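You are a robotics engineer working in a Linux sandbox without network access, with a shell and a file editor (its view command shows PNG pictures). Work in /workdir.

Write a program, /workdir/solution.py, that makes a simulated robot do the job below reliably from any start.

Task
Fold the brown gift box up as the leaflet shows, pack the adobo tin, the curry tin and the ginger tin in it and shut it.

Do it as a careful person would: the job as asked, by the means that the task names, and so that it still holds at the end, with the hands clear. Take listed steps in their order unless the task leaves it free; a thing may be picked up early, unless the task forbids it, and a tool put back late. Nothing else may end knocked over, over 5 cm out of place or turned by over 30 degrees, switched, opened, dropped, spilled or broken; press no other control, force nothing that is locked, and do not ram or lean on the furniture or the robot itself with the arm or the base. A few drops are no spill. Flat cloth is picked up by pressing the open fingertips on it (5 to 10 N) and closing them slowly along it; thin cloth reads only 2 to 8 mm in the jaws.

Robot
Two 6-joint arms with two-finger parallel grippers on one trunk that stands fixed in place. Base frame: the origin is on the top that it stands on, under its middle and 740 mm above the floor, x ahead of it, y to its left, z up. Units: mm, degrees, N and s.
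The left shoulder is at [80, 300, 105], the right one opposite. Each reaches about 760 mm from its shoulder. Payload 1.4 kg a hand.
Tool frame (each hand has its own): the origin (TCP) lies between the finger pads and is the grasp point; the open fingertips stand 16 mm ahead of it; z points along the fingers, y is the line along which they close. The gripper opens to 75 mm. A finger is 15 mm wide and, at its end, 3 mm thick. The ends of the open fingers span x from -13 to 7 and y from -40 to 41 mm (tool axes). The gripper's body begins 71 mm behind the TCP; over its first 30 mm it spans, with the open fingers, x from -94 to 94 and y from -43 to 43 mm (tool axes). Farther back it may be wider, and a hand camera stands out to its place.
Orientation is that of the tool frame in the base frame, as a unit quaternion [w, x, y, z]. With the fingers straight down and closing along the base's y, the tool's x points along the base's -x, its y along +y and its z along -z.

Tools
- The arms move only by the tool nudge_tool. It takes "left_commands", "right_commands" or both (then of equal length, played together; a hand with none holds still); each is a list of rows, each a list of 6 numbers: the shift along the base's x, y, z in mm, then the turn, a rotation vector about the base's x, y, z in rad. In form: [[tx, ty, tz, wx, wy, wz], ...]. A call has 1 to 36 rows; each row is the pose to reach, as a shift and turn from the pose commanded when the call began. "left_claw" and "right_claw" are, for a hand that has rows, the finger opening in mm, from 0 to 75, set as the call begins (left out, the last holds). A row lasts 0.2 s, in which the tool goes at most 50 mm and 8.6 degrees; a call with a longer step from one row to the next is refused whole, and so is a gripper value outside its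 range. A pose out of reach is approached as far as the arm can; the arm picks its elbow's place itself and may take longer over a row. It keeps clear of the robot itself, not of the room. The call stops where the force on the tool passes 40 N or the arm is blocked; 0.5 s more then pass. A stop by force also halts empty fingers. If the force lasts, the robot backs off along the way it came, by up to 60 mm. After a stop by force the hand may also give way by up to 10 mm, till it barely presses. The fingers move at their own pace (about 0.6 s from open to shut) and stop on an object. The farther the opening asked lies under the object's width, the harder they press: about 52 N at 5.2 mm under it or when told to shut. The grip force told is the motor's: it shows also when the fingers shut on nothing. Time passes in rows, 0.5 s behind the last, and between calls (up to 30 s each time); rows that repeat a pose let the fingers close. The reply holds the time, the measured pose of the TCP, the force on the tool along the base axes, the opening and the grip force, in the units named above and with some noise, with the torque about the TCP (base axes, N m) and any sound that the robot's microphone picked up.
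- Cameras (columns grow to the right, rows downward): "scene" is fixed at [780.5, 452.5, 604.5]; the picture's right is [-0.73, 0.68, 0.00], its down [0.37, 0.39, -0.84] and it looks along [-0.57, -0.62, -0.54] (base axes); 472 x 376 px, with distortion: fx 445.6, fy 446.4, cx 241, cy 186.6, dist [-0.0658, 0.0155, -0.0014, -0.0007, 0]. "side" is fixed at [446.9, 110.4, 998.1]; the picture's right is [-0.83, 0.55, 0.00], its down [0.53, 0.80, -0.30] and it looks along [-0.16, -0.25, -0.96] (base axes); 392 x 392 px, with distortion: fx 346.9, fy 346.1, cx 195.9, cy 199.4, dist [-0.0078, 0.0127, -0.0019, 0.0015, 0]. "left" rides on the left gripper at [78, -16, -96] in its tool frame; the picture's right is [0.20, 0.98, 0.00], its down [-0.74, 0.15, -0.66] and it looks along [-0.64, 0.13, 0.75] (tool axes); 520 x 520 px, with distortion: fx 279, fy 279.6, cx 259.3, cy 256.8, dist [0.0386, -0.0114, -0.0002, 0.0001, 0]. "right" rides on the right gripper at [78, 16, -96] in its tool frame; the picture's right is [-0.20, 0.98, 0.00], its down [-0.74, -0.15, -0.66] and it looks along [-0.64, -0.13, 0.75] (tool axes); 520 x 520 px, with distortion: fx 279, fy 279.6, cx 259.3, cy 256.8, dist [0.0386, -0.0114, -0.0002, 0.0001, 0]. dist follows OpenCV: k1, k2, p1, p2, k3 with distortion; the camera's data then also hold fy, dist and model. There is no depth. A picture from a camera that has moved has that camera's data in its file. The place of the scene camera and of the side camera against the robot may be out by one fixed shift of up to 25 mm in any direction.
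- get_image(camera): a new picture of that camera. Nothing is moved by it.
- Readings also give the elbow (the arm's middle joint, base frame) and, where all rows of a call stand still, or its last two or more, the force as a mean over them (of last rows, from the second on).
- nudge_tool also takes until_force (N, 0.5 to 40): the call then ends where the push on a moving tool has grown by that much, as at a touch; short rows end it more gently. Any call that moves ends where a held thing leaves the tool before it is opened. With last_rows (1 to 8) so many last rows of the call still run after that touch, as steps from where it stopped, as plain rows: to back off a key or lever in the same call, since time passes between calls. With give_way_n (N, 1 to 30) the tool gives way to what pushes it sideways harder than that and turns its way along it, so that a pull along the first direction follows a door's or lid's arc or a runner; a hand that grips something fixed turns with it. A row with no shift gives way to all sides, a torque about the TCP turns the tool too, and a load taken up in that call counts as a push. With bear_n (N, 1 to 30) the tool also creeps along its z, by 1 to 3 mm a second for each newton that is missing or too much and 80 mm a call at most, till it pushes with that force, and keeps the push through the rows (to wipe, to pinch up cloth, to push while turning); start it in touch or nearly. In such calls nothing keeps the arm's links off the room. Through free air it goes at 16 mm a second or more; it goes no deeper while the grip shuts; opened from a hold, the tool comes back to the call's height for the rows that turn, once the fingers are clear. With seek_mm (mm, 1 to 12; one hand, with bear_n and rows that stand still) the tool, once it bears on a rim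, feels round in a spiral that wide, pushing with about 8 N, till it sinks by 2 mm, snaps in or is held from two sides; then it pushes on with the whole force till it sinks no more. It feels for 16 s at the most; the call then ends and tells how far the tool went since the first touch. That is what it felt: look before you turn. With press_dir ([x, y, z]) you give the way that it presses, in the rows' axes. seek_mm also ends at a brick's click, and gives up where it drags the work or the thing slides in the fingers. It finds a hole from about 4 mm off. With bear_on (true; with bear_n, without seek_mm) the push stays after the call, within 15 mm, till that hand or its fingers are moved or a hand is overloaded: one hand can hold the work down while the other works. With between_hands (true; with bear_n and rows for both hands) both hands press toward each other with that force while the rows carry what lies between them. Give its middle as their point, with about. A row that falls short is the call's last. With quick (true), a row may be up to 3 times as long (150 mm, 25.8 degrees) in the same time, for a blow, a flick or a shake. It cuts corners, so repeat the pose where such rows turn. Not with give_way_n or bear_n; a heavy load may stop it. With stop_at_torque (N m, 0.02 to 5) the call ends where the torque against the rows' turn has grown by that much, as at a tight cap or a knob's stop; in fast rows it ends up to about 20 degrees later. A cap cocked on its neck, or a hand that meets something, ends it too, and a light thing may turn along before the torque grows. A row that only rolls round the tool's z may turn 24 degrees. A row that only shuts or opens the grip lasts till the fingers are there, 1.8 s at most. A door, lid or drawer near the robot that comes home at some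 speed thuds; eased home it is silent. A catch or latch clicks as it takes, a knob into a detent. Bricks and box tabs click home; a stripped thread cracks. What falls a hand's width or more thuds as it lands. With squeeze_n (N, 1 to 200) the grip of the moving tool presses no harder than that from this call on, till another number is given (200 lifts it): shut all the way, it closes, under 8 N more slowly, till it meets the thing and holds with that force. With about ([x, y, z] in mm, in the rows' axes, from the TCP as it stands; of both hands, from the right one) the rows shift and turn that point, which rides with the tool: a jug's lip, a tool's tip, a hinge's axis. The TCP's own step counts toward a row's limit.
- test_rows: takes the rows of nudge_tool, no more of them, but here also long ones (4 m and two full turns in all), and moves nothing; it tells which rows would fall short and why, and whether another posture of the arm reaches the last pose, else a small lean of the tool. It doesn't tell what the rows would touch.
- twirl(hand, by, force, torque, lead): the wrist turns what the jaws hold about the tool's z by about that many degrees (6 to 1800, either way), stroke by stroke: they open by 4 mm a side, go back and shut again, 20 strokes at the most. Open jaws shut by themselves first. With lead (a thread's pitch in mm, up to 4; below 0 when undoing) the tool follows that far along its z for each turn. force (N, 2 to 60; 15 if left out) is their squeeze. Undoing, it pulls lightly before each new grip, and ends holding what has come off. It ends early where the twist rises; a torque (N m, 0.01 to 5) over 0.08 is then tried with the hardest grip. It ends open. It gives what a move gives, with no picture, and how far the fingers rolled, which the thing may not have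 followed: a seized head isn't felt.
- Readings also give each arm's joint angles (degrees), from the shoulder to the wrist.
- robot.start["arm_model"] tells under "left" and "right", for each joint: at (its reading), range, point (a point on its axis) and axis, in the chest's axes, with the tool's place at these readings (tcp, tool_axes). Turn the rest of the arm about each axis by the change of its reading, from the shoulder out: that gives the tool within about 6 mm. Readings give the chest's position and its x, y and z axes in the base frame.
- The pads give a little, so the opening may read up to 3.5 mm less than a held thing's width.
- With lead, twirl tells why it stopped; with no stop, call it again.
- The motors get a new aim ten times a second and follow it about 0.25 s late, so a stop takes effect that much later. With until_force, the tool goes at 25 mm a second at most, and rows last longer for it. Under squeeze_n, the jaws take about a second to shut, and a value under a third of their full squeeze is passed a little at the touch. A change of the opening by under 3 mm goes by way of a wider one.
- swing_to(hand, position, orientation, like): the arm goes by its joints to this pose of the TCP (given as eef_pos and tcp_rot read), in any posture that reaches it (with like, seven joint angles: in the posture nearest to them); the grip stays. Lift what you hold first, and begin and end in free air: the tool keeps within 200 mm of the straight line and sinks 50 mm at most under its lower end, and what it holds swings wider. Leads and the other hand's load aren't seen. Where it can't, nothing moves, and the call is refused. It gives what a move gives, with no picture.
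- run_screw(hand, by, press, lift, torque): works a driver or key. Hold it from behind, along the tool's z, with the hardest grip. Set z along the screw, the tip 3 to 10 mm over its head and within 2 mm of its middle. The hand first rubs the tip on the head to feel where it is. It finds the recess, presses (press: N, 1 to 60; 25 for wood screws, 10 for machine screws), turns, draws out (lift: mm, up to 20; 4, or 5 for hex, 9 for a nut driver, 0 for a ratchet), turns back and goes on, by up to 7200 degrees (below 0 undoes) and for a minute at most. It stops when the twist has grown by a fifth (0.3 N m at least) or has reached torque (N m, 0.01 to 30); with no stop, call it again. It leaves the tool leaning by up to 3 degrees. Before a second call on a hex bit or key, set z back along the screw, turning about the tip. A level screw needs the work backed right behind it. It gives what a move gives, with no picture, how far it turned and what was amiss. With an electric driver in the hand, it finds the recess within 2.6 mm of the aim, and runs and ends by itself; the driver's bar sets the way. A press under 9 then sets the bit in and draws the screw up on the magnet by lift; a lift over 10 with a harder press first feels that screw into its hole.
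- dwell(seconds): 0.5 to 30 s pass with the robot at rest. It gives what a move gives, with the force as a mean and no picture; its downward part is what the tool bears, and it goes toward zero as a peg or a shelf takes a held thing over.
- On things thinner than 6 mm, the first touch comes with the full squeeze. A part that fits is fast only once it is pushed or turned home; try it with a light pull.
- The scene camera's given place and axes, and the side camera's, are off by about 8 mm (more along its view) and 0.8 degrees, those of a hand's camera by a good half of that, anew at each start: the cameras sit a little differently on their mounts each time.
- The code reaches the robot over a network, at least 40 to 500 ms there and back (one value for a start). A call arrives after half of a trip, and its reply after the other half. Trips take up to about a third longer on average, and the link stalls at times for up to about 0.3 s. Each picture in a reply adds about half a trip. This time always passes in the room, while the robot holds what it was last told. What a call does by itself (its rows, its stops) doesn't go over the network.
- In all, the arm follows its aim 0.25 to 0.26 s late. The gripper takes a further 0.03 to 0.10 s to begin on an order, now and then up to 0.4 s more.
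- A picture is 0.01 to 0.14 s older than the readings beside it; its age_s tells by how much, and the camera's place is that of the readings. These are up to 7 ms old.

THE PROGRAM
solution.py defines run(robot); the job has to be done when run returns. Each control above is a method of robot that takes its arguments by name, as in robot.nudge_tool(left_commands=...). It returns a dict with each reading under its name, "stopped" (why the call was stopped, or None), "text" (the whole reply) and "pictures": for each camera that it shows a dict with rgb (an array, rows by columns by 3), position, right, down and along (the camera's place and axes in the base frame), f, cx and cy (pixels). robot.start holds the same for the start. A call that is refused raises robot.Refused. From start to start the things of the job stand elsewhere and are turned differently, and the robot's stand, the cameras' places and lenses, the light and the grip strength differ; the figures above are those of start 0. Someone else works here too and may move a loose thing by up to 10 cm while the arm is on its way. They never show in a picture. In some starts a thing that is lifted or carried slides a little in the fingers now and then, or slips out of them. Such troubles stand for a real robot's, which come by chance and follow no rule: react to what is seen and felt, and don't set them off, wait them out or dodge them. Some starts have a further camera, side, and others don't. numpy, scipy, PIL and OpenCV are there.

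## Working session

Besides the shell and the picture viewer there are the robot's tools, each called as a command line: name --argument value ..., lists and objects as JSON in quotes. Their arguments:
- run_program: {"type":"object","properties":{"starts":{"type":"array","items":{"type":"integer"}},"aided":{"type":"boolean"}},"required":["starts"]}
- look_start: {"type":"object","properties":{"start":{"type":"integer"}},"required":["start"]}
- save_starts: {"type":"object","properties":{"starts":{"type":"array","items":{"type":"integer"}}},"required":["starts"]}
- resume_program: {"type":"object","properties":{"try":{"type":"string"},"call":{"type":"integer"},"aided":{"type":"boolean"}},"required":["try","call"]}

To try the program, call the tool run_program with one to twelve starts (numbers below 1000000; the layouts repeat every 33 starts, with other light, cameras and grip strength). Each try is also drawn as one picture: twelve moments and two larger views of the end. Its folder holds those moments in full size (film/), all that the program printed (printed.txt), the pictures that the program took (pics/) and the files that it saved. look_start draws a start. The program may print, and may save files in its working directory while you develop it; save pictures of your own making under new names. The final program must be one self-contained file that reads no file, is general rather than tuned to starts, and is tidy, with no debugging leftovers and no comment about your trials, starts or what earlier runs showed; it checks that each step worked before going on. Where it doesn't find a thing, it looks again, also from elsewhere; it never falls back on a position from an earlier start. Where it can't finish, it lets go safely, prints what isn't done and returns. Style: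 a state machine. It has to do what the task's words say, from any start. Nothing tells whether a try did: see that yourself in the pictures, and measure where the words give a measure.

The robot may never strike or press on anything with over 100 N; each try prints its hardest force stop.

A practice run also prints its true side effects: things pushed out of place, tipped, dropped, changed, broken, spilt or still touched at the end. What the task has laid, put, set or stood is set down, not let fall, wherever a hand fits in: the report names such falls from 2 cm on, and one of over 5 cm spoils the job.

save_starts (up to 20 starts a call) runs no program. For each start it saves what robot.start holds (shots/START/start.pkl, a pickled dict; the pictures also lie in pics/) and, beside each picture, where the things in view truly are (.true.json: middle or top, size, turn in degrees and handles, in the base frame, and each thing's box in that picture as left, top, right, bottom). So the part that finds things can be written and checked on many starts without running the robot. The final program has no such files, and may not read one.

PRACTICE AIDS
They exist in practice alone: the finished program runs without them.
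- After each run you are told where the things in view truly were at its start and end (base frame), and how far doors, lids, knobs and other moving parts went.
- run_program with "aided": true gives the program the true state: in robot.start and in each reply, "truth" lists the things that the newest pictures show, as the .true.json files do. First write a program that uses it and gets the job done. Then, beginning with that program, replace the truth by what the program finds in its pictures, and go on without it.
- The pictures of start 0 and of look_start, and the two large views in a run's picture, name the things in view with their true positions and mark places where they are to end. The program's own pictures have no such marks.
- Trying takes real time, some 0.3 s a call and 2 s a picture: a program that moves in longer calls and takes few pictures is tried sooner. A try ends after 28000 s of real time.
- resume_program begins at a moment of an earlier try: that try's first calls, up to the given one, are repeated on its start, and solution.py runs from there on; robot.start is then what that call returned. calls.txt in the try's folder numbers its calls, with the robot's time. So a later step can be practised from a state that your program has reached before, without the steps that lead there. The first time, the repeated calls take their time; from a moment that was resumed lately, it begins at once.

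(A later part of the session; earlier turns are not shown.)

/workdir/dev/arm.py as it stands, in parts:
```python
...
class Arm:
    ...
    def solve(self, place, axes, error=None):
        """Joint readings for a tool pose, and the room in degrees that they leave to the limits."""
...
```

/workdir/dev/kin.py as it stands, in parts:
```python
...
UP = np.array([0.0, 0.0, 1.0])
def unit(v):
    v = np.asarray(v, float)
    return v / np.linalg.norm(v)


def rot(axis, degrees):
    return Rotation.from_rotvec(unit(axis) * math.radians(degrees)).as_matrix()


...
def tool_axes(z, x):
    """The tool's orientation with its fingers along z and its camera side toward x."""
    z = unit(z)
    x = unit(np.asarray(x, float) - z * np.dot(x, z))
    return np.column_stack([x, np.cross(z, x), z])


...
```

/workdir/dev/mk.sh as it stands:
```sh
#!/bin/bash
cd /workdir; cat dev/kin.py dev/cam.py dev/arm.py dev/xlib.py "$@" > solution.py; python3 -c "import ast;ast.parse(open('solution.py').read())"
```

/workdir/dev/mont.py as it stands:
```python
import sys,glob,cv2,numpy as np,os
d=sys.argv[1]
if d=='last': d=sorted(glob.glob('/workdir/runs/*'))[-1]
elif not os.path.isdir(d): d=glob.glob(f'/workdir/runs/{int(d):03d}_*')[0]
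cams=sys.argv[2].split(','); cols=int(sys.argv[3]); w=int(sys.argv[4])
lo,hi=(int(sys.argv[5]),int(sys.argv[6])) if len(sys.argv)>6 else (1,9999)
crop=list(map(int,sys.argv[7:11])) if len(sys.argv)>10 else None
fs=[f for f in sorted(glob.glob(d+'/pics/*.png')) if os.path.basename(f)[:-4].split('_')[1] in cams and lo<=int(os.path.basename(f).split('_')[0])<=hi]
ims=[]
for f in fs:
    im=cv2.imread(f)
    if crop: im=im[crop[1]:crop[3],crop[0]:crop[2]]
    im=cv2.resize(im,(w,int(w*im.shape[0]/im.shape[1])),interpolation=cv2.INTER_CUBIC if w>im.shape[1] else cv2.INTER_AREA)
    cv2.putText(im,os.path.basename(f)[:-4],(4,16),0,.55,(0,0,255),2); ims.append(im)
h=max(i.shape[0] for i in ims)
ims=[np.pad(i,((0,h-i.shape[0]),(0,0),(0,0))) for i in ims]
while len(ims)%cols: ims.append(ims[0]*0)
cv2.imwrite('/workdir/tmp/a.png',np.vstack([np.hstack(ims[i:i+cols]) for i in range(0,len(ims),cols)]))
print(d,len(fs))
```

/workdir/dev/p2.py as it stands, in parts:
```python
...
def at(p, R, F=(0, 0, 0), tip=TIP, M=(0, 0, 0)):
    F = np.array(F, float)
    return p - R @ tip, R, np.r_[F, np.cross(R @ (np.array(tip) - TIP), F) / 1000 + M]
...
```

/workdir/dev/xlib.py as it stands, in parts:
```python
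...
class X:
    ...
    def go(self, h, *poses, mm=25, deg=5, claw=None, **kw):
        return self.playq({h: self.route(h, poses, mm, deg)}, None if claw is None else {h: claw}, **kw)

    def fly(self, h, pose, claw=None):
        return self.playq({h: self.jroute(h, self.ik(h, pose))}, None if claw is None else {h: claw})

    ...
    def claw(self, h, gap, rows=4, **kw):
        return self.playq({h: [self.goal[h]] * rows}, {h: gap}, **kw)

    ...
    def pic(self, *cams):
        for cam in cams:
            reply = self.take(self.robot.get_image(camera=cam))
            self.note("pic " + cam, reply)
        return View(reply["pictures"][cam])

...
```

resume_program --try "067_start24" --call 343 --aided true

```text
start 24: the program ran to its end; ended at 813 s after 97 calls; force stops 0; side effects: none; picture: runs/076_start24/film.png
truly, at the start (base frame, mm): brown gift box middle [325.0, 6.0, 2.0], turned 112.0 degrees; adobo tin middle [277.0, 308.0, 17.0], turned 20.0 degrees; brown gift box inside top [321.0, 4.0, 3.0], turned 112.0 degrees; curry tin middle [234.0, 385.0, 17.0], turned 29.0 degrees; ginger tin middle [192.0, 462.0, 17.0], turned 38.0 degrees; brown gift box left inner wall middle [401.0, -187.0, 2.0], turned to 0.0 degrees (shut 90.0, open 0.0); brown gift box left wall top middle [388.0, -154.0, 2.0], turned to 0.0 degrees (shut 90.0, open 0.0); brown gift box left outer wall middle [375.0, -121.0, 2.0], turned to 0.0 degrees (shut 90.0, open 0.0); brown gift box left back ear middle [284.0, -149.0, 2.0], turned to 0.0 degrees (shut 90.0, open 0.0); brown gift box left front ear middle [461.0, -79.0, 2.0], turned to -0.0 degrees (shut 90.0, open 0.0); white tin board middle [234.0, 385.0, 4.0], turned 29.0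 degrees; brown gift box left lid wing middle [189.0, -173.0, 2.0], turned to 0.0 degrees (shut 90.0, open 0.0); brown gift box back wall middle [235.0, -30.0, 2.0], turned to -0.0 degrees (shut 90.0, open 0.0); brown gift box front wall middle [414.0, 41.0, 2.0], turned to 0.0 degrees (shut 90.0, open 0.0); brown gift box lid middle [147.0, -65.0, 2.0], turned to -0.0 degrees (shut 90.0, open 0.0); brown gift box tuck flap middle [62.0, -99.0, 2.0], turned to -0.0 degrees (shut 90.0, open 0.0)
truly, at the end (base frame, mm): brown gift box middle [409.0, 0.0, 2.0], turned -102.0 degrees; adobo tin middle [372.0, -45.0, 12.0], turned -138.0 degrees; brown gift box inside top [413.0, 0.0, 3.0], turned -102.0 degrees; curry tin middle [407.0, 6.0, 12.0], turned -158.0 degrees; ginger tin middle [388.0, 62.0, 12.0], turned -161.0 degrees; brown gift box front wall middle [344.0, 14.0, 34.0], turned to 85.2 degrees (shut 90.0, open 0.0); brown gift box tuck flap middle [426.0, -3.0, 200.0], turned to 55.9 degrees (shut 90.0, open 0.0); brown gift box right lid wing middle [423.0, -113.0, 125.0], turned to 50.2 degrees (shut 90.0, open 0.0); brown gift box lid middle [464.0, -11.0, 128.0], turned to 15.9 degrees (shut 90.0, open 0.0); brown gift box right wall top middle [388.0, -98.0, 66.0], turned to 93.9 degrees (shut 90.0, open 0.0); brown gift box right inner wall middle [389.0, -94.0, 34.0], turned to 85.5 degrees (shut 90.0, open 0.0); brown gift box left wall top middle [430.0, 99.0, 67.0], turned to 85.3 degrees (shut 90.0, open 0.0); brown gift box left front ear middle [392.0, 106.0, 35.0], turned to 89.5 degrees (shut 90.0, open 0.0); brown gift box back wall middle [474.0, -13.0, 34.0], turned to 85.7 degrees (shut 90.0, open 0.0); brown gift box left inner wall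 middle [429.0, 95.0, 35.0], turned to 94.0 degrees (shut 90.0, open 0.0); brown gift box left lid wing middle [464.0, 93.0, 124.0], turned to 64.8 degrees (shut 90.0, open 0.0)
truly, parts that move: brown gift box left inner wall turns from 90 (shut) to 0 (open) degrees: 0 at the start, 0 to 94 on the way, 94 at the end; brown gift box left wall top turns from 90 (shut) to 0 (open) degrees: 0 at the start, 0 to 85.3 on the way, 85.3 at the end; brown gift box left outer wall turns from 90 (shut) to 0 (open) degrees: 0 at the start, 0 to 89.6 on the way, 89.5 at the end; brown gift box left back ear turns from 90 (shut) to 0 (open) degrees: 0 at the start, 0 to 89.5 on the way, 89.5 at the end; brown gift box left front ear turns from 90 (shut) to 0 (open) degrees: -0 at the start, -0 to 89.5 on the way, 89.5 at the end; brown gift box left lid wing turns from 90 (shut) to 0 (open) degrees: 0 at the start, 0 to 116.3 on the way, 64.8 at the end; brown gift box back wall turns from 90 (shut) to 0 (open) degrees: -0 at the start, -0 to 85.7 on the way, 85.7 at the end; brown gift box front wall turns from 90 (shut) to 0 (open) degrees: 0 at the start, 0 to 85.3 on the way, 85.2 at the end
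  88.  169.3] err=[ 5.9 40.3 11.1] rot=[ 7.  1. -4.] gap=66 box 351,-125,2 y-112 t0 bw=86 fw=85 lbe=90 lfe=90 liw=94 llw=106 low=90 lwt=85 l=31 rbe=90 rfe=90 riw=85 rlw=81 row=90 rwt=94 tf=68
393 F off l tip=[ 31.2 -79.1 112. ] err=[-0.6 -0.5 -3.6] rot=[-0. -0. -0.] gap=16 box 377,-93,2 y-106 t0 bw=86 fw=85 lbe=90 lfe=90 liw=94 llw=80 low=90 lwt=85 l=27 rbe=90 rfe=90 riw=85 rlw=66 row=90 rwt=94 tf=68
398 50/76 r tip=[ 45.6 115.  124.6] err=[-1.   6.9 -3.3] rot=[ 2.  0. -1.] gap=66 box 410,-7,2 y-101 t0 bw=86 fw=85 lbe=90 lfe=90 liw=94 llw=66 low=90 lwt=85 l=19 rbe=90 rfe=90 riw=86 rlw=50 row=90 rwt=94 tf=66
403 54/88 r tip=[ 46.2 120.5 114.2] err=[ 1.2  5.1 -1.7] rot=[ 1. -1. -1.] gap=55 box 409,0,2 y-102 t0 bw=86 fw=85 lbe=90 lfe=90 liw=94 llw=65 low=90 lwt=85 l=20 rbe=90 rfe=90 riw=86 rlw=50 row=90 rwt=94 tf=65
408 57/100 r tip=[ 48.6 119.4 103.6] err=[ 4.4  4.  -5.1] rot=[ 1. -1. -0.] gap=49 box 409,0,2 y-102 t0 bw=86 fw=85 lbe=90 lfe=90 liw=94 llw=65 low=90 lwt=85 l=16 rbe=90 rfe=90 riw=86 rlw=50 row=90 rwt=94 tf=56
413 59/112 r tip=[ 46.7 120.5  97.5] err=[ 4.7  4.9 -6.5] rot=[ 1. -1. -0.] gap=42 box 409,0,2 y-102 t0 bw=86 fw=85 lbe=90 lfe=90 liw=94 llw=65 low=90 lwt=85 l=16 rbe=90 rfe=90 riw=86 rlw=50 row=90 rwt=94 tf=56
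418 in r tip=[ 47.9 120.1  81.2] err=[ 2.9  4.7 -2.3] rot=[ 1. -1. -0.] gap=42 box 409,0,2 y-102 t0 bw=86 fw=85 lbe=90 lfe=90 liw=94 llw=65 low=90 lwt=85 l=16 rbe=90 rfe=90 riw=86 rlw=50 row=90 rwt=94 tf=56
423 open r tip=[ 46.3 117.3  86.1] err=[ 0.3  2.  -4.3] rot=[ 0. -0. -1.] gap=56 box 409,0,2 y-102 t0 bw=86 fw=85 lbe=90 lfe=90 liw=94 llw=65 low=90 lwt=85 l=16 rbe=90 rfe=90 riw=86 rlw=50 row=90 rwt=94 tf=56
428 up r tip=[ 63.1 131.8 136.2] err=[-0.  -1.1  2.2] rot=[-1.  0. -0.] gap=56 box 409,0,2 y-102 t0 bw=86 fw=85 lbe=90 lfe=90 liw=94 llw=65 low=90 lwt=85 l=16 rbe=90 rfe=90 riw=86 rlw=50 row=90 rwt=94 tf=56
433 pressed r tip=[36.6 34.2 75.2] err=[-5.4 -0.8  7.6] rot=[-2. -1. -3.] gap=0 box 409,0,2 y-102 t0 bw=86 fw=85 lbe=90 lfe=90 liw=94 llw=65 low=90 lwt=85 l=16 rbe=90 rfe=90 riw=86 rlw=50 row=90 rwt=94 tf=56
436 lid free r tip=[ 19.6  35.  138.8] err=[ 0.1 -0.  -1.8] rot=[ 0. -0. -0.] gap=0 box 409,0,2 y-102 t0 bw=86 fw=85 lbe=90 lfe=90 liw=94 llw=65 low=90 lwt=85 l=16 rbe=90 rfe=90 riw=86 rlw=50 row=90 rwt=94 tf=56
440 later l tip=[ 40.   11.  107.6] err=[ 1.8 -5.9 -8. ] rot=[-2. -1.  0.] gap=16 box 409,0,2 y-102 t0 bw=86 fw=85 lbe=90 lfe=90 liw=94 llw=65 low=90 lwt=85 l=16 rbe=90 rfe=90 riw=86 rlw=50 row=90 rwt=94 tf=56
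```

```bash
cd /workdir; ls runs | tail -3; head -12 runs/076_start24/printed.txt | cut -c1-230; ls runs/076_start24/pics | grep png | head -50 | tr '\n' ' '
```

```text
074_start24
075_start24
076_start24
350 flap grip l tip=[-83.  -63.8 223. ] err=[ 0.7  1.2 -4.6] rot=[-0. -1.  0.] gap=2 box 307,-150,2 y-91 t0 bw=85 fw=84 lbe=90 lfe=90 liw=94 llw=1 low=90 lwt=85 l=1 rbe=90 rfe=90 riw=91 row=90 rwt=88 tf=-2
354 flap bent l tip=[-43.4 -65.7 180.8] err=[-0.  -0.9 -2.5] rot=[-0.  0. -0.] gap=2 box 306,-149,2 y-92 t0 bw=85 fw=84 lbe=90 lfe=90 liw=94 llw=1 low=90 lwt=85 l=3 rbe=90 rfe=90 riw=91 row=90 rwt=88 tf=106
358 flap off l tip=[ -54.3 -150.3  217.5] err=[-0.4 -0.3  4. ] rot=[ 0.  1. -0.] gap=50 box 305,-149,2 y-91 t0 bw=85 fw=84 lbe=90 lfe=90 liw=94 llw=1 low=90 lwt=85 l=1 rbe=90 rfe=90 riw=91 row=90 rwt=88 tf=56
365 at wings l tip=[ -61.5 -129.8  128.6] err=[ 3.4 -1.8 -6.2] rot=[-1. -1. -0.] gap=70 box 305,-149,2 y-91 t0 bw=85 fw=84 lbe=90 lfe=90 liw=94 llw=1 low=90 lwt=85 l=1 rbe=90 rfe=90 riw=91 row=90 rwt=88 tf=56
368 gripped l tip=[ -60.9 -126.8  131. ] err=[ 0.7 -0.4 -5.1] rot=[-0. -0. -0.] gap=2 box 302,-148,2 y-91 t0 bw=85 fw=84 lbe=90 lfe=90 liw=94 llw=25 low=90 lwt=85 l=-1 rbe=90 rfe=90 riw=91 rlw=26 row=90 rwt=88 tf=56
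373 folded l tip=[-49.7 -96.9 137.1] err=[ -4.5 -22.5  -1. ] rot=[ 4. -3.  3.] gap=9 box 337,-134,3 y-104 t2 bw=85 fw=84 lbe=90 lfe=90 liw=94 llw=82 low=90 lwt=85 l=-7 rbe=90 rfe=90 riw=91 rlw=72 row=90 rwt=88 tf=51
378 lid down l tip=[ -8.3 -81.9 109.2] err=[ -6.2 -10.3  15. ] rot=[-0.  2.  2.] gap=2 box 355,-132,2 y-109 t0 bw=85 fw=85 lbe=90 lfe=90 liw=94 llw=102 low=90 lwt=85 l=28 rbe=90 rfe=91 riw=85 rlw=82 row=91 rwt=95 tf=52
383 N off r tip=[ 15.4 101.6 120.6] err=[  4.8 -13.9  -2.3] rot=[-4. -2.  1.] gap=16 box 339,-150,3 y-112 t1 bw=85 fw=85 lbe=90 lfe=90 liw=94 llw=100 low=90 lwt=85 l=30 rbe=90 rfe=91 riw=85 rlw=80 row=89 rwt=94 tf=52
389 on roof r tip=[ 26.8  88.  169.3] err=[ 5.9 40.3 11.1] rot=[ 7.  1. -4.] gap=66 box 351,-125,2 y-112 t0 bw=86 fw=85 lbe=90 lfe=90 liw=94 llw=106 low=90 lwt=85 l=31 rbe=90 rfe=90 riw=85 rlw=81 row=90 rwt=94 tf=68
393 F off l tip=[ 31.2 -79.1 112. ] err=[-0.6 -0.5 -3.6] rot=[-0. -0. -0.] gap=16 box 377,-93,2 y-106 t0 bw=86 fw=85 lbe=90 lfe=90 liw=94 llw=80 low=90 lwt=85 l=27 rbe=90 rfe=90 riw=85 rlw=66 row=90 rwt=94 tf=68
398 50/76 r tip=[ 45.6 115.  124.6] err=[-1.   6.9 -3.3] rot=[ 2.  0. -1.] gap=66 box 410,-7,2 y-101 t0 bw=86 fw=85 lbe=90 lfe=90 liw=94 llw=66 low=90 lwt=85 l=19 rbe=90 rfe=90 riw=86 rlw=50 row=90 rwt=94 tf=66
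403 54/88 r tip=[ 46.2 120.5 114.2] err=[ 1.2  5.1 -1.7] rot=[ 1. -1. -1.] gap=55 box 409,0,2 y-102 t0 bw=86 fw=85 lbe=90 lfe=90 liw=94 llw=65 low=90 lwt=85 l=20 rbe=90 rfe=90 riw=86 rlw=50 row=90 rwt=94 tf=65
405_side.png 411_side.png 413_side.png 414_scene.png 415_left.png 419_side.png 423_side.png 424_scene.png 425_left.png 426_right.png 428_side.png 429_scene.png 431_side.png 432_scene.png 433_left.png 434_right.png 436_side.png 437_scene.png 438_left.png 439_right.png 444_side.png 448_side.png 449_scene.png 450_right.png 454_side.png 456_side.png 457_scene.png 458_right.png 459_left.png 461_side.png 462_scene.png 463_right.png 464_left.png 466_side.png 467_scene.png 468_right.png 469_left.png 471_side.png 472_scene.png 473_right.png 474_left.png 476_side.png 477_scene.png 478_right.png 479_left.png 481_side.png 482_scene.png 483_right.png 484_left.png 486_side.png 
```

```bash
cd /workdir; python3 dev/mont.py 76 side,scene,left,right 4 380 431 450
```

```text
/workdir/runs/076_start24 12
```

View /workdir/tmp/a.png

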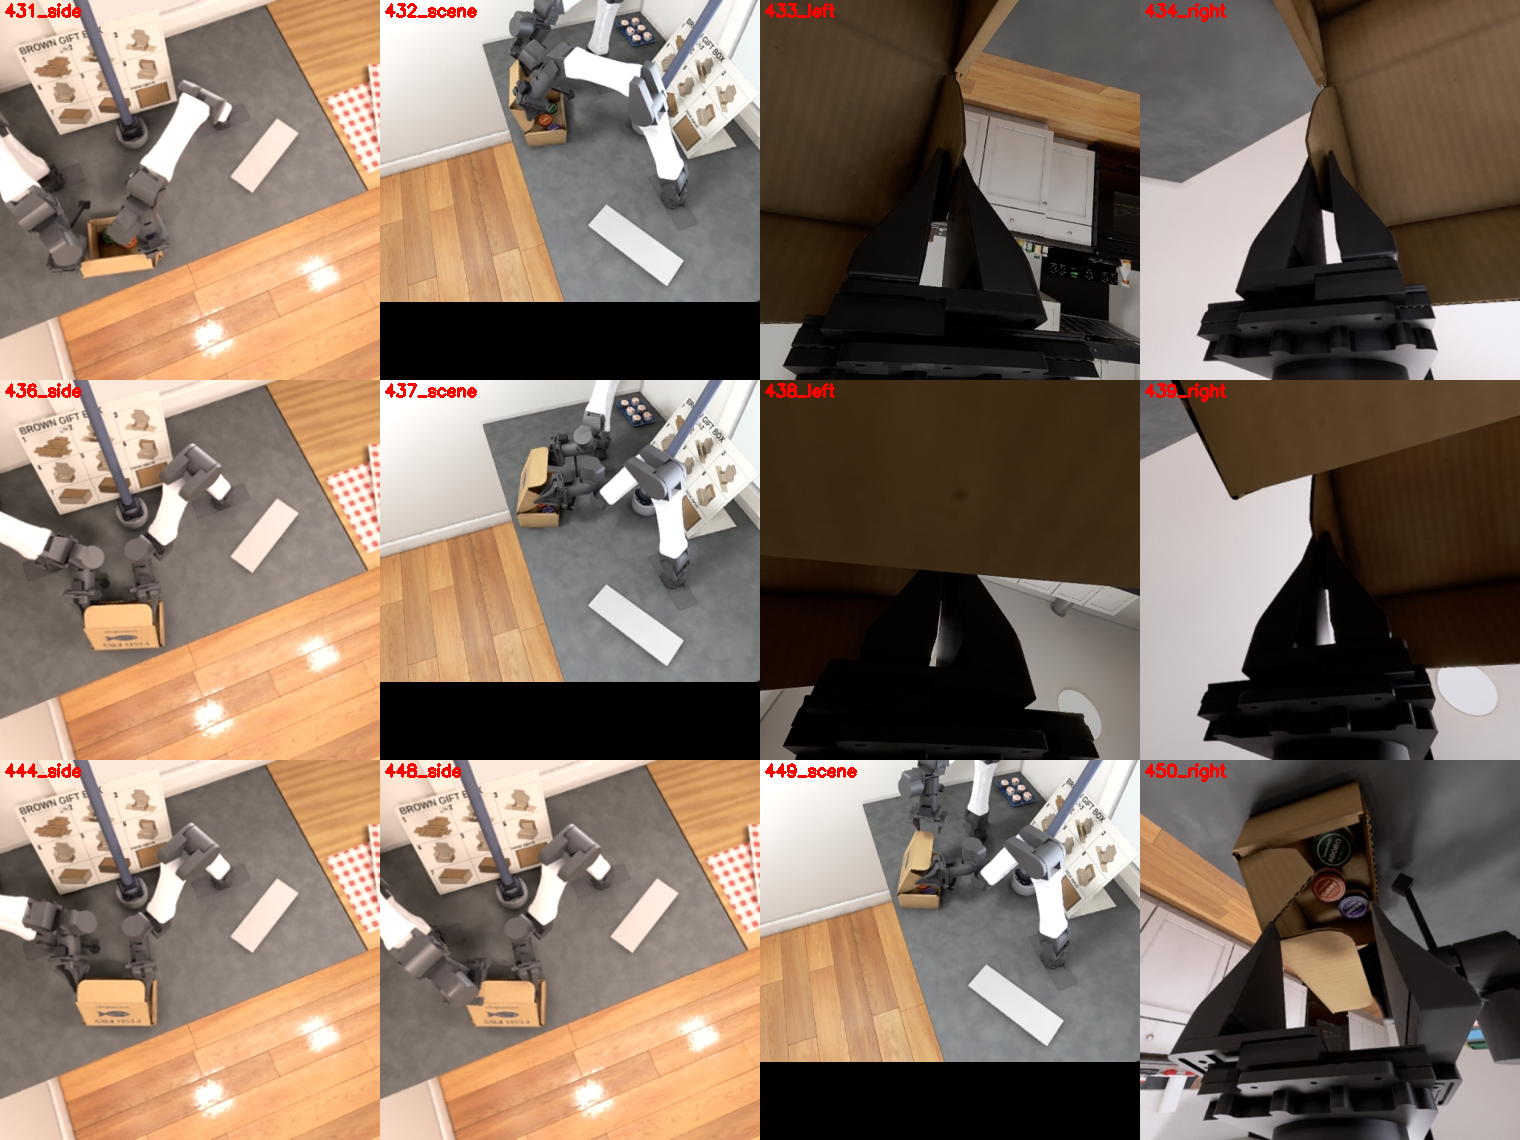

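```bash
cd /workdir
cat > dev/e43.py <<'EOF'
def main(x):
    N = "right"; F = "left"
    tipN = np.array([400, -60, 230.]); RN = tool_axes([1, 0.0, -0.25], [0, 0, -1])
    x.fly(N, at(tipN, RN)[:2], claw=0)
    def look(eye, target):
        best = []
        for roll in range(0, 360, 15):
            a = unit(target - eye); up = rot(a, roll) @ unit(np.cross(a, UP))
            Cw = np.column_stack([up, np.cross(a, up), a]); Ct = np.array([[.2, .98, 0], [-.74, .15, -.66], [-.64, .13, .75]]).T
            R = Rotation.from_matrix(Cw @ np.linalg.inv(Ct)).as_matrix(); p = eye - R @ [78, -16, -96]
            best.append((x.arm[F].solve(p, R)[1], roll, p, R))
        b = max(best, key=lambda t: t[0]); print(b[:2]); x.fly(F, b[2:]); x.pic(F)
    mid = tipN + RN @ [-25, 0, -70]
    look(mid + [0, 300, 0], mid)
    x.go(N, at(tipN, rot(RN[:, 2], 90) @ RN)); mid = tipN + rot(RN[:, 2], 90) @ RN @ [-25, 0, -70]; x.pic(F)
    x.claw(N, 75); x.pic(F)
    x.go(N, at(tipN, RN)); x.go(N, at(tipN, rot(RN[:, 2], -90) @ RN), claw=0); x.pic(F)
EOF
dev/mk.sh dev/p2.py dev/e43.py; cat dev/cam.py dev/base.py dev/kin.py
```

```text
import cv2


class View:
    """A picture with its camera model."""

    def __init__(self, picture):
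        self.rgb = np.ascontiguousarray(picture["rgb"])
        self.place = np.array(picture["position"], float)
        axes = np.column_stack([picture["right"], picture["down"], picture["along"]])
        self.axes = Rotation.from_matrix(axes).as_matrix()
        self.matrix = np.array([[picture["f"], 0, picture["cx"]],
                                [0, picture.get("fy", picture["f"]), picture["cy"]], [0, 0, 1.0]])
        self.dist = np.array(picture.get("dist", np.zeros(5)), float)

    def project(self, points):
        local = (np.asarray(points, float) - self.place) @ self.axes
        depth = np.maximum(local[..., 2], 1.0)
        x, y = local[..., 0] / depth, local[..., 1] / depth
        r2 = np.minimum(x * x + y * y, 2.5)
        k1, k2, p1, p2, k3 = self.dist
        gain = 1 + r2 * (k1 + r2 * (k2 + r2 * k3))
        xd = x * gain + 2 * p1 * x * y + p2 * (r2 + 2 * x * x)
        yd = y * gain + 2 * p2 * x * y + p1 * (r2 + 2 * y * y)
        return np.stack([self.matrix[0, 0] * xd + self.matrix[0, 2], self.matrix[1, 1] * yd + self.matrix[1, 2]], -1)

    def rays(self, pixels):
        flat = cv2.undistortPoints(np.asarray(pixels, float).reshape(-1, 1, 2), self.matrix, self.dist)[:, 0]
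        return np.column_stack([flat, np.ones(len(flat))]) @ self.axes.T

    def on_plane(self, pixels, z):
        rays = self.rays(pixels)
        return self.place + rays * ((z - self.place[2]) / rays[:, 2])[:, None]
import sys,os,pickle,json,glob
exec(open('/workdir/dev/kin.py').read()); exec(open('/workdir/dev/cam.py').read())
np.set_printoptions(suppress=True,precision=1,linewidth=160)
def shot(s): return pickle.load(open(f'/workdir/shots/{s}/start.pkl','rb'))
def truth(s):
    th={}
    for f in glob.glob(f'/workdir/shots/{s}/pics/*.true.json'):
        for t in json.load(open(f))['things']: th[t['name']]=t
    return th
from PIL import Image
def runpic(run,name):
    d=glob.glob(f'/workdir/runs/{run:03d}_*')[0]
    p=json.load(open(f'{d}/pics/{name}.json')); p['rgb']=np.array(Image.open(f'{d}/pics/{name}.png').convert('RGB')); return p
def runpics(run,cam):
    d=glob.glob(f'/workdir/runs/{run:03d}_*')[0]
    return sorted(os.path.basename(f)[:-4] for f in glob.glob(f'{d}/pics/*_{cam}.png'))
def runlog(run): return pickle.load(open(glob.glob(f'/workdir/runs/{run:03d}_*')[0]+'/log.pkl','rb'))
def boxframe(x,y,yaw):
    a=np.radians(yaw); f=np.array([np.sin(a),-np.cos(a),0]); return np.array([x,y,0.]),np.column_stack([f,np.cross(UP,f),UP])
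import math
import numpy as np
from scipy.spatial.transform import Rotation

UP = np.array([0.0, 0.0, 1.0])


def unit(v):
    v = np.asarray(v, float)
    return v / np.linalg.norm(v)


def rot(axis, degrees):
    return Rotation.from_rotvec(unit(axis) * math.radians(degrees)).as_matrix()


def rotvec(matrix):
    return Rotation.from_matrix(matrix).as_rotvec()


def quat_matrix(q):
    return Rotation.from_quat([q[1], q[2], q[3], q[0]]).as_matrix()


def matrix_quat(matrix):
    x, y, z, w = Rotation.from_matrix(matrix).as_quat()
    return [float(w), float(x), float(y), float(z)]


def tool_axes(z, x):
    """The tool's orientation with its fingers along z and its camera side toward x."""
    z = unit(z)
    x = unit(np.asarray(x, float) - z * np.dot(x, z))
    return np.column_stack([x, np.cross(z, x), z])


class Chain:
    """One arm's kinematics, from the robot's own model."""
    JOINTS = (0, 1, 3, 4, 5, 6)

    def __init__(self, model, chest):
        self.at = np.array([model["at"][i] for i in self.JOINTS], float)
        self.range = np.array([model["range"][i] for i in self.JOINTS], float)
        self.point = np.array([model["point"][i] for i in self.JOINTS], float) + chest
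        self.axis = np.array([unit(model["axis"][i]) for i in self.JOINTS])
        self.tcp = np.array(model["tcp"], float) + chest
        self.tool = Rotation.from_matrix(np.array(model["tool_axes"], float).T).as_matrix()

    def forward(self, q):
        turn, shift = np.eye(3), np.zeros(3)
        points, axes = [], []
        for i in range(6):
            points.append(turn @ self.point[i] + shift)
            axes.append(turn @ self.axis[i])
            step = rot(axes[-1], q[i] - self.at[i])
            turn, shift = step @ turn, step @ (shift - points[-1]) + points[-1]
        return turn @ self.tcp + shift, turn @ self.tool, np.array(points), np.array(axes)

    def inverse(self, p, r, q=None):
        q = (self.at if q is None else np.array(q, float)).copy()
        for _ in range(60):
            fp, fr, points, axes = self.forward(q)
            error = np.r_[p - fp, 200 * rotvec(r @ fr.T)]
            if np.linalg.norm(error) < 0.05:
                break
            jac = np.vstack([np.cross(axes, fp - points).T, 200 * axes.T])
            step = np.degrees(np.linalg.solve(jac.T @ jac + 20 * np.eye(6), jac.T @ error))
            q = np.clip(q + step * min(1, 20 / max(1e-9, abs(step).max())), *self.range.T)
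        return q, float(np.linalg.norm(error))
```

run_program --starts '[24]' --aided true

```text
start 24: the program ran to its end; ended at 30 s after 10 calls; force stops 0; side effects: none; picture: runs/077_start24/film.png
truly, at the start (base frame, mm): brown gift box middle [325.0, 6.0, 2.0], turned 112.0 degrees; adobo tin middle [277.0, 308.0, 17.0], turned 20.0 degrees; brown gift box inside top [321.0, 4.0, 3.0], turned 112.0 degrees; curry tin middle [234.0, 385.0, 17.0], turned 29.0 degrees; ginger tin middle [192.0, 462.0, 17.0], turned 38.0 degrees; brown gift box left inner wall middle [401.0, -187.0, 2.0], turned to 0.0 degrees (shut 90.0, open 0.0); brown gift box left wall top middle [388.0, -154.0, 2.0], turned to 0.0 degrees (shut 90.0, open 0.0); brown gift box left outer wall middle [375.0, -121.0, 2.0], turned to 0.0 degrees (shut 90.0, open 0.0); brown gift box left back ear middle [284.0, -149.0, 2.0], turned to 0.0 degrees (shut 90.0, open 0.0); brown gift box left front ear middle [461.0, -79.0, 2.0], turned to -0.0 degrees (shut 90.0, open 0.0); white tin board middle [234.0, 385.0, 4.0], turned 29.0 degrees; brown gift box left lid wing middle [189.0, -173.0, 2.0], turned to 0.0 degrees (shut 90.0, open 0.0); brown gift box back wall middle [235.0, -30.0, 2.0], turned to -0.0 degrees (shut 90.0, open 0.0); brown gift box front wall middle [414.0, 41.0, 2.0], turned to 0.0 degrees (shut 90.0, open 0.0); brown gift box lid middle [147.0, -65.0, 2.0], turned to -0.0 degrees (shut 90.0, open 0.0); brown gift box tuck flap middle [62.0, -99.0, 2.0], turned to -0.0 degrees (shut 90.0, open 0.0)
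truly, at the end (base frame, mm): brown gift box middle [325.0, 6.0, 2.0], turned 112.0 degrees; adobo tin middle [277.0, 308.0, 17.0], turned 20.0 degrees; brown gift box inside top [321.0, 4.0, 3.0], turned 112.0 degrees; curry tin middle [234.0, 385.0, 17.0], turned 29.0 degrees; ginger tin middle [192.0, 462.0, 17.0], turned 38.0 degrees; brown gift box left outer wall middle [375.0, -121.0, 2.0], turned to 0.0 degrees (shut 90.0, open 0.0); brown gift box left front ear middle [461.0, -79.0, 2.0], turned to -0.0 degrees (shut 90.0, open 0.0); brown gift box left wall top middle [388.0, -154.0, 2.0], turned to 0.0 degrees (shut 90.0, open 0.0); brown gift box front wall middle [414.0, 41.0, 2.0], turned to 0.0 degrees (shut 90.0, open 0.0); brown gift box left inner wall middle [401.0, -187.0, 2.0], turned to 0.0 degrees (shut 90.0, open 0.0); brown gift box left back ear middle [284.0, -149.0, 2.0], turned to 0.0 degrees (shut 90.0, open 0.0); brown gift box right front ear middle [366.0, 161.0, 2.0], turned to -0.0 degrees (shut 90.0, open 0.0); brown gift box right outer wall middle [275.0, 132.0, 2.0], turned to 0.0 degrees (shut 90.0, open 0.0); brown gift box back wall middle [235.0, -30.0, 2.0], turned to -0.0 degrees (shut 90.0, open 0.0); brown gift box right wall top middle [261.0, 166.0, 2.0], turned to 0.0 degrees (shut 90.0, open 0.0); brown gift box right inner wall middle [248.0, 198.0, 2.0], turned to 0.0 degrees (shut 90.0, open 0.0)
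truly, parts that move: brown gift box left inner wall turns from 90 (shut) to 0 (open) degrees: 0 at the start, 0 to 0 on the way, 0 at the end; brown gift box left wall top turns from 90 (shut) to 0 (open) degrees: 0 at the start, 0 to 0 on the way, 0 at the end; brown gift box left outer wall turns from 90 (shut) to 0 (open) degrees: 0 at the start, 0 to 0 on the way, 0 at the end; brown gift box left back ear turns from 90 (shut) to 0 (open) degrees: 0 at the start, 0 to 0 on the way, 0 at the end; brown gift box left front ear turns from 90 (shut) to 0 (open) degrees: -0 at the start, -0 to -0 on the way, -0 at the end; brown gift box left lid wing turns from 90 (shut) to 0 (open) degrees: 0 at the start, 0 to 0 on the way, 0 at the end; brown gift box back wall turns from 90 (shut) to 0 (open) degrees: -0 at the start, -0 to -0 on the way, -0 at the end; brown gift box front wall turns from 90 (shut) to 0 (open) degrees: 0 at the start, 0 to 0 on the way, 0 at the end
(np.float64(39.60468114757273), 210)
```

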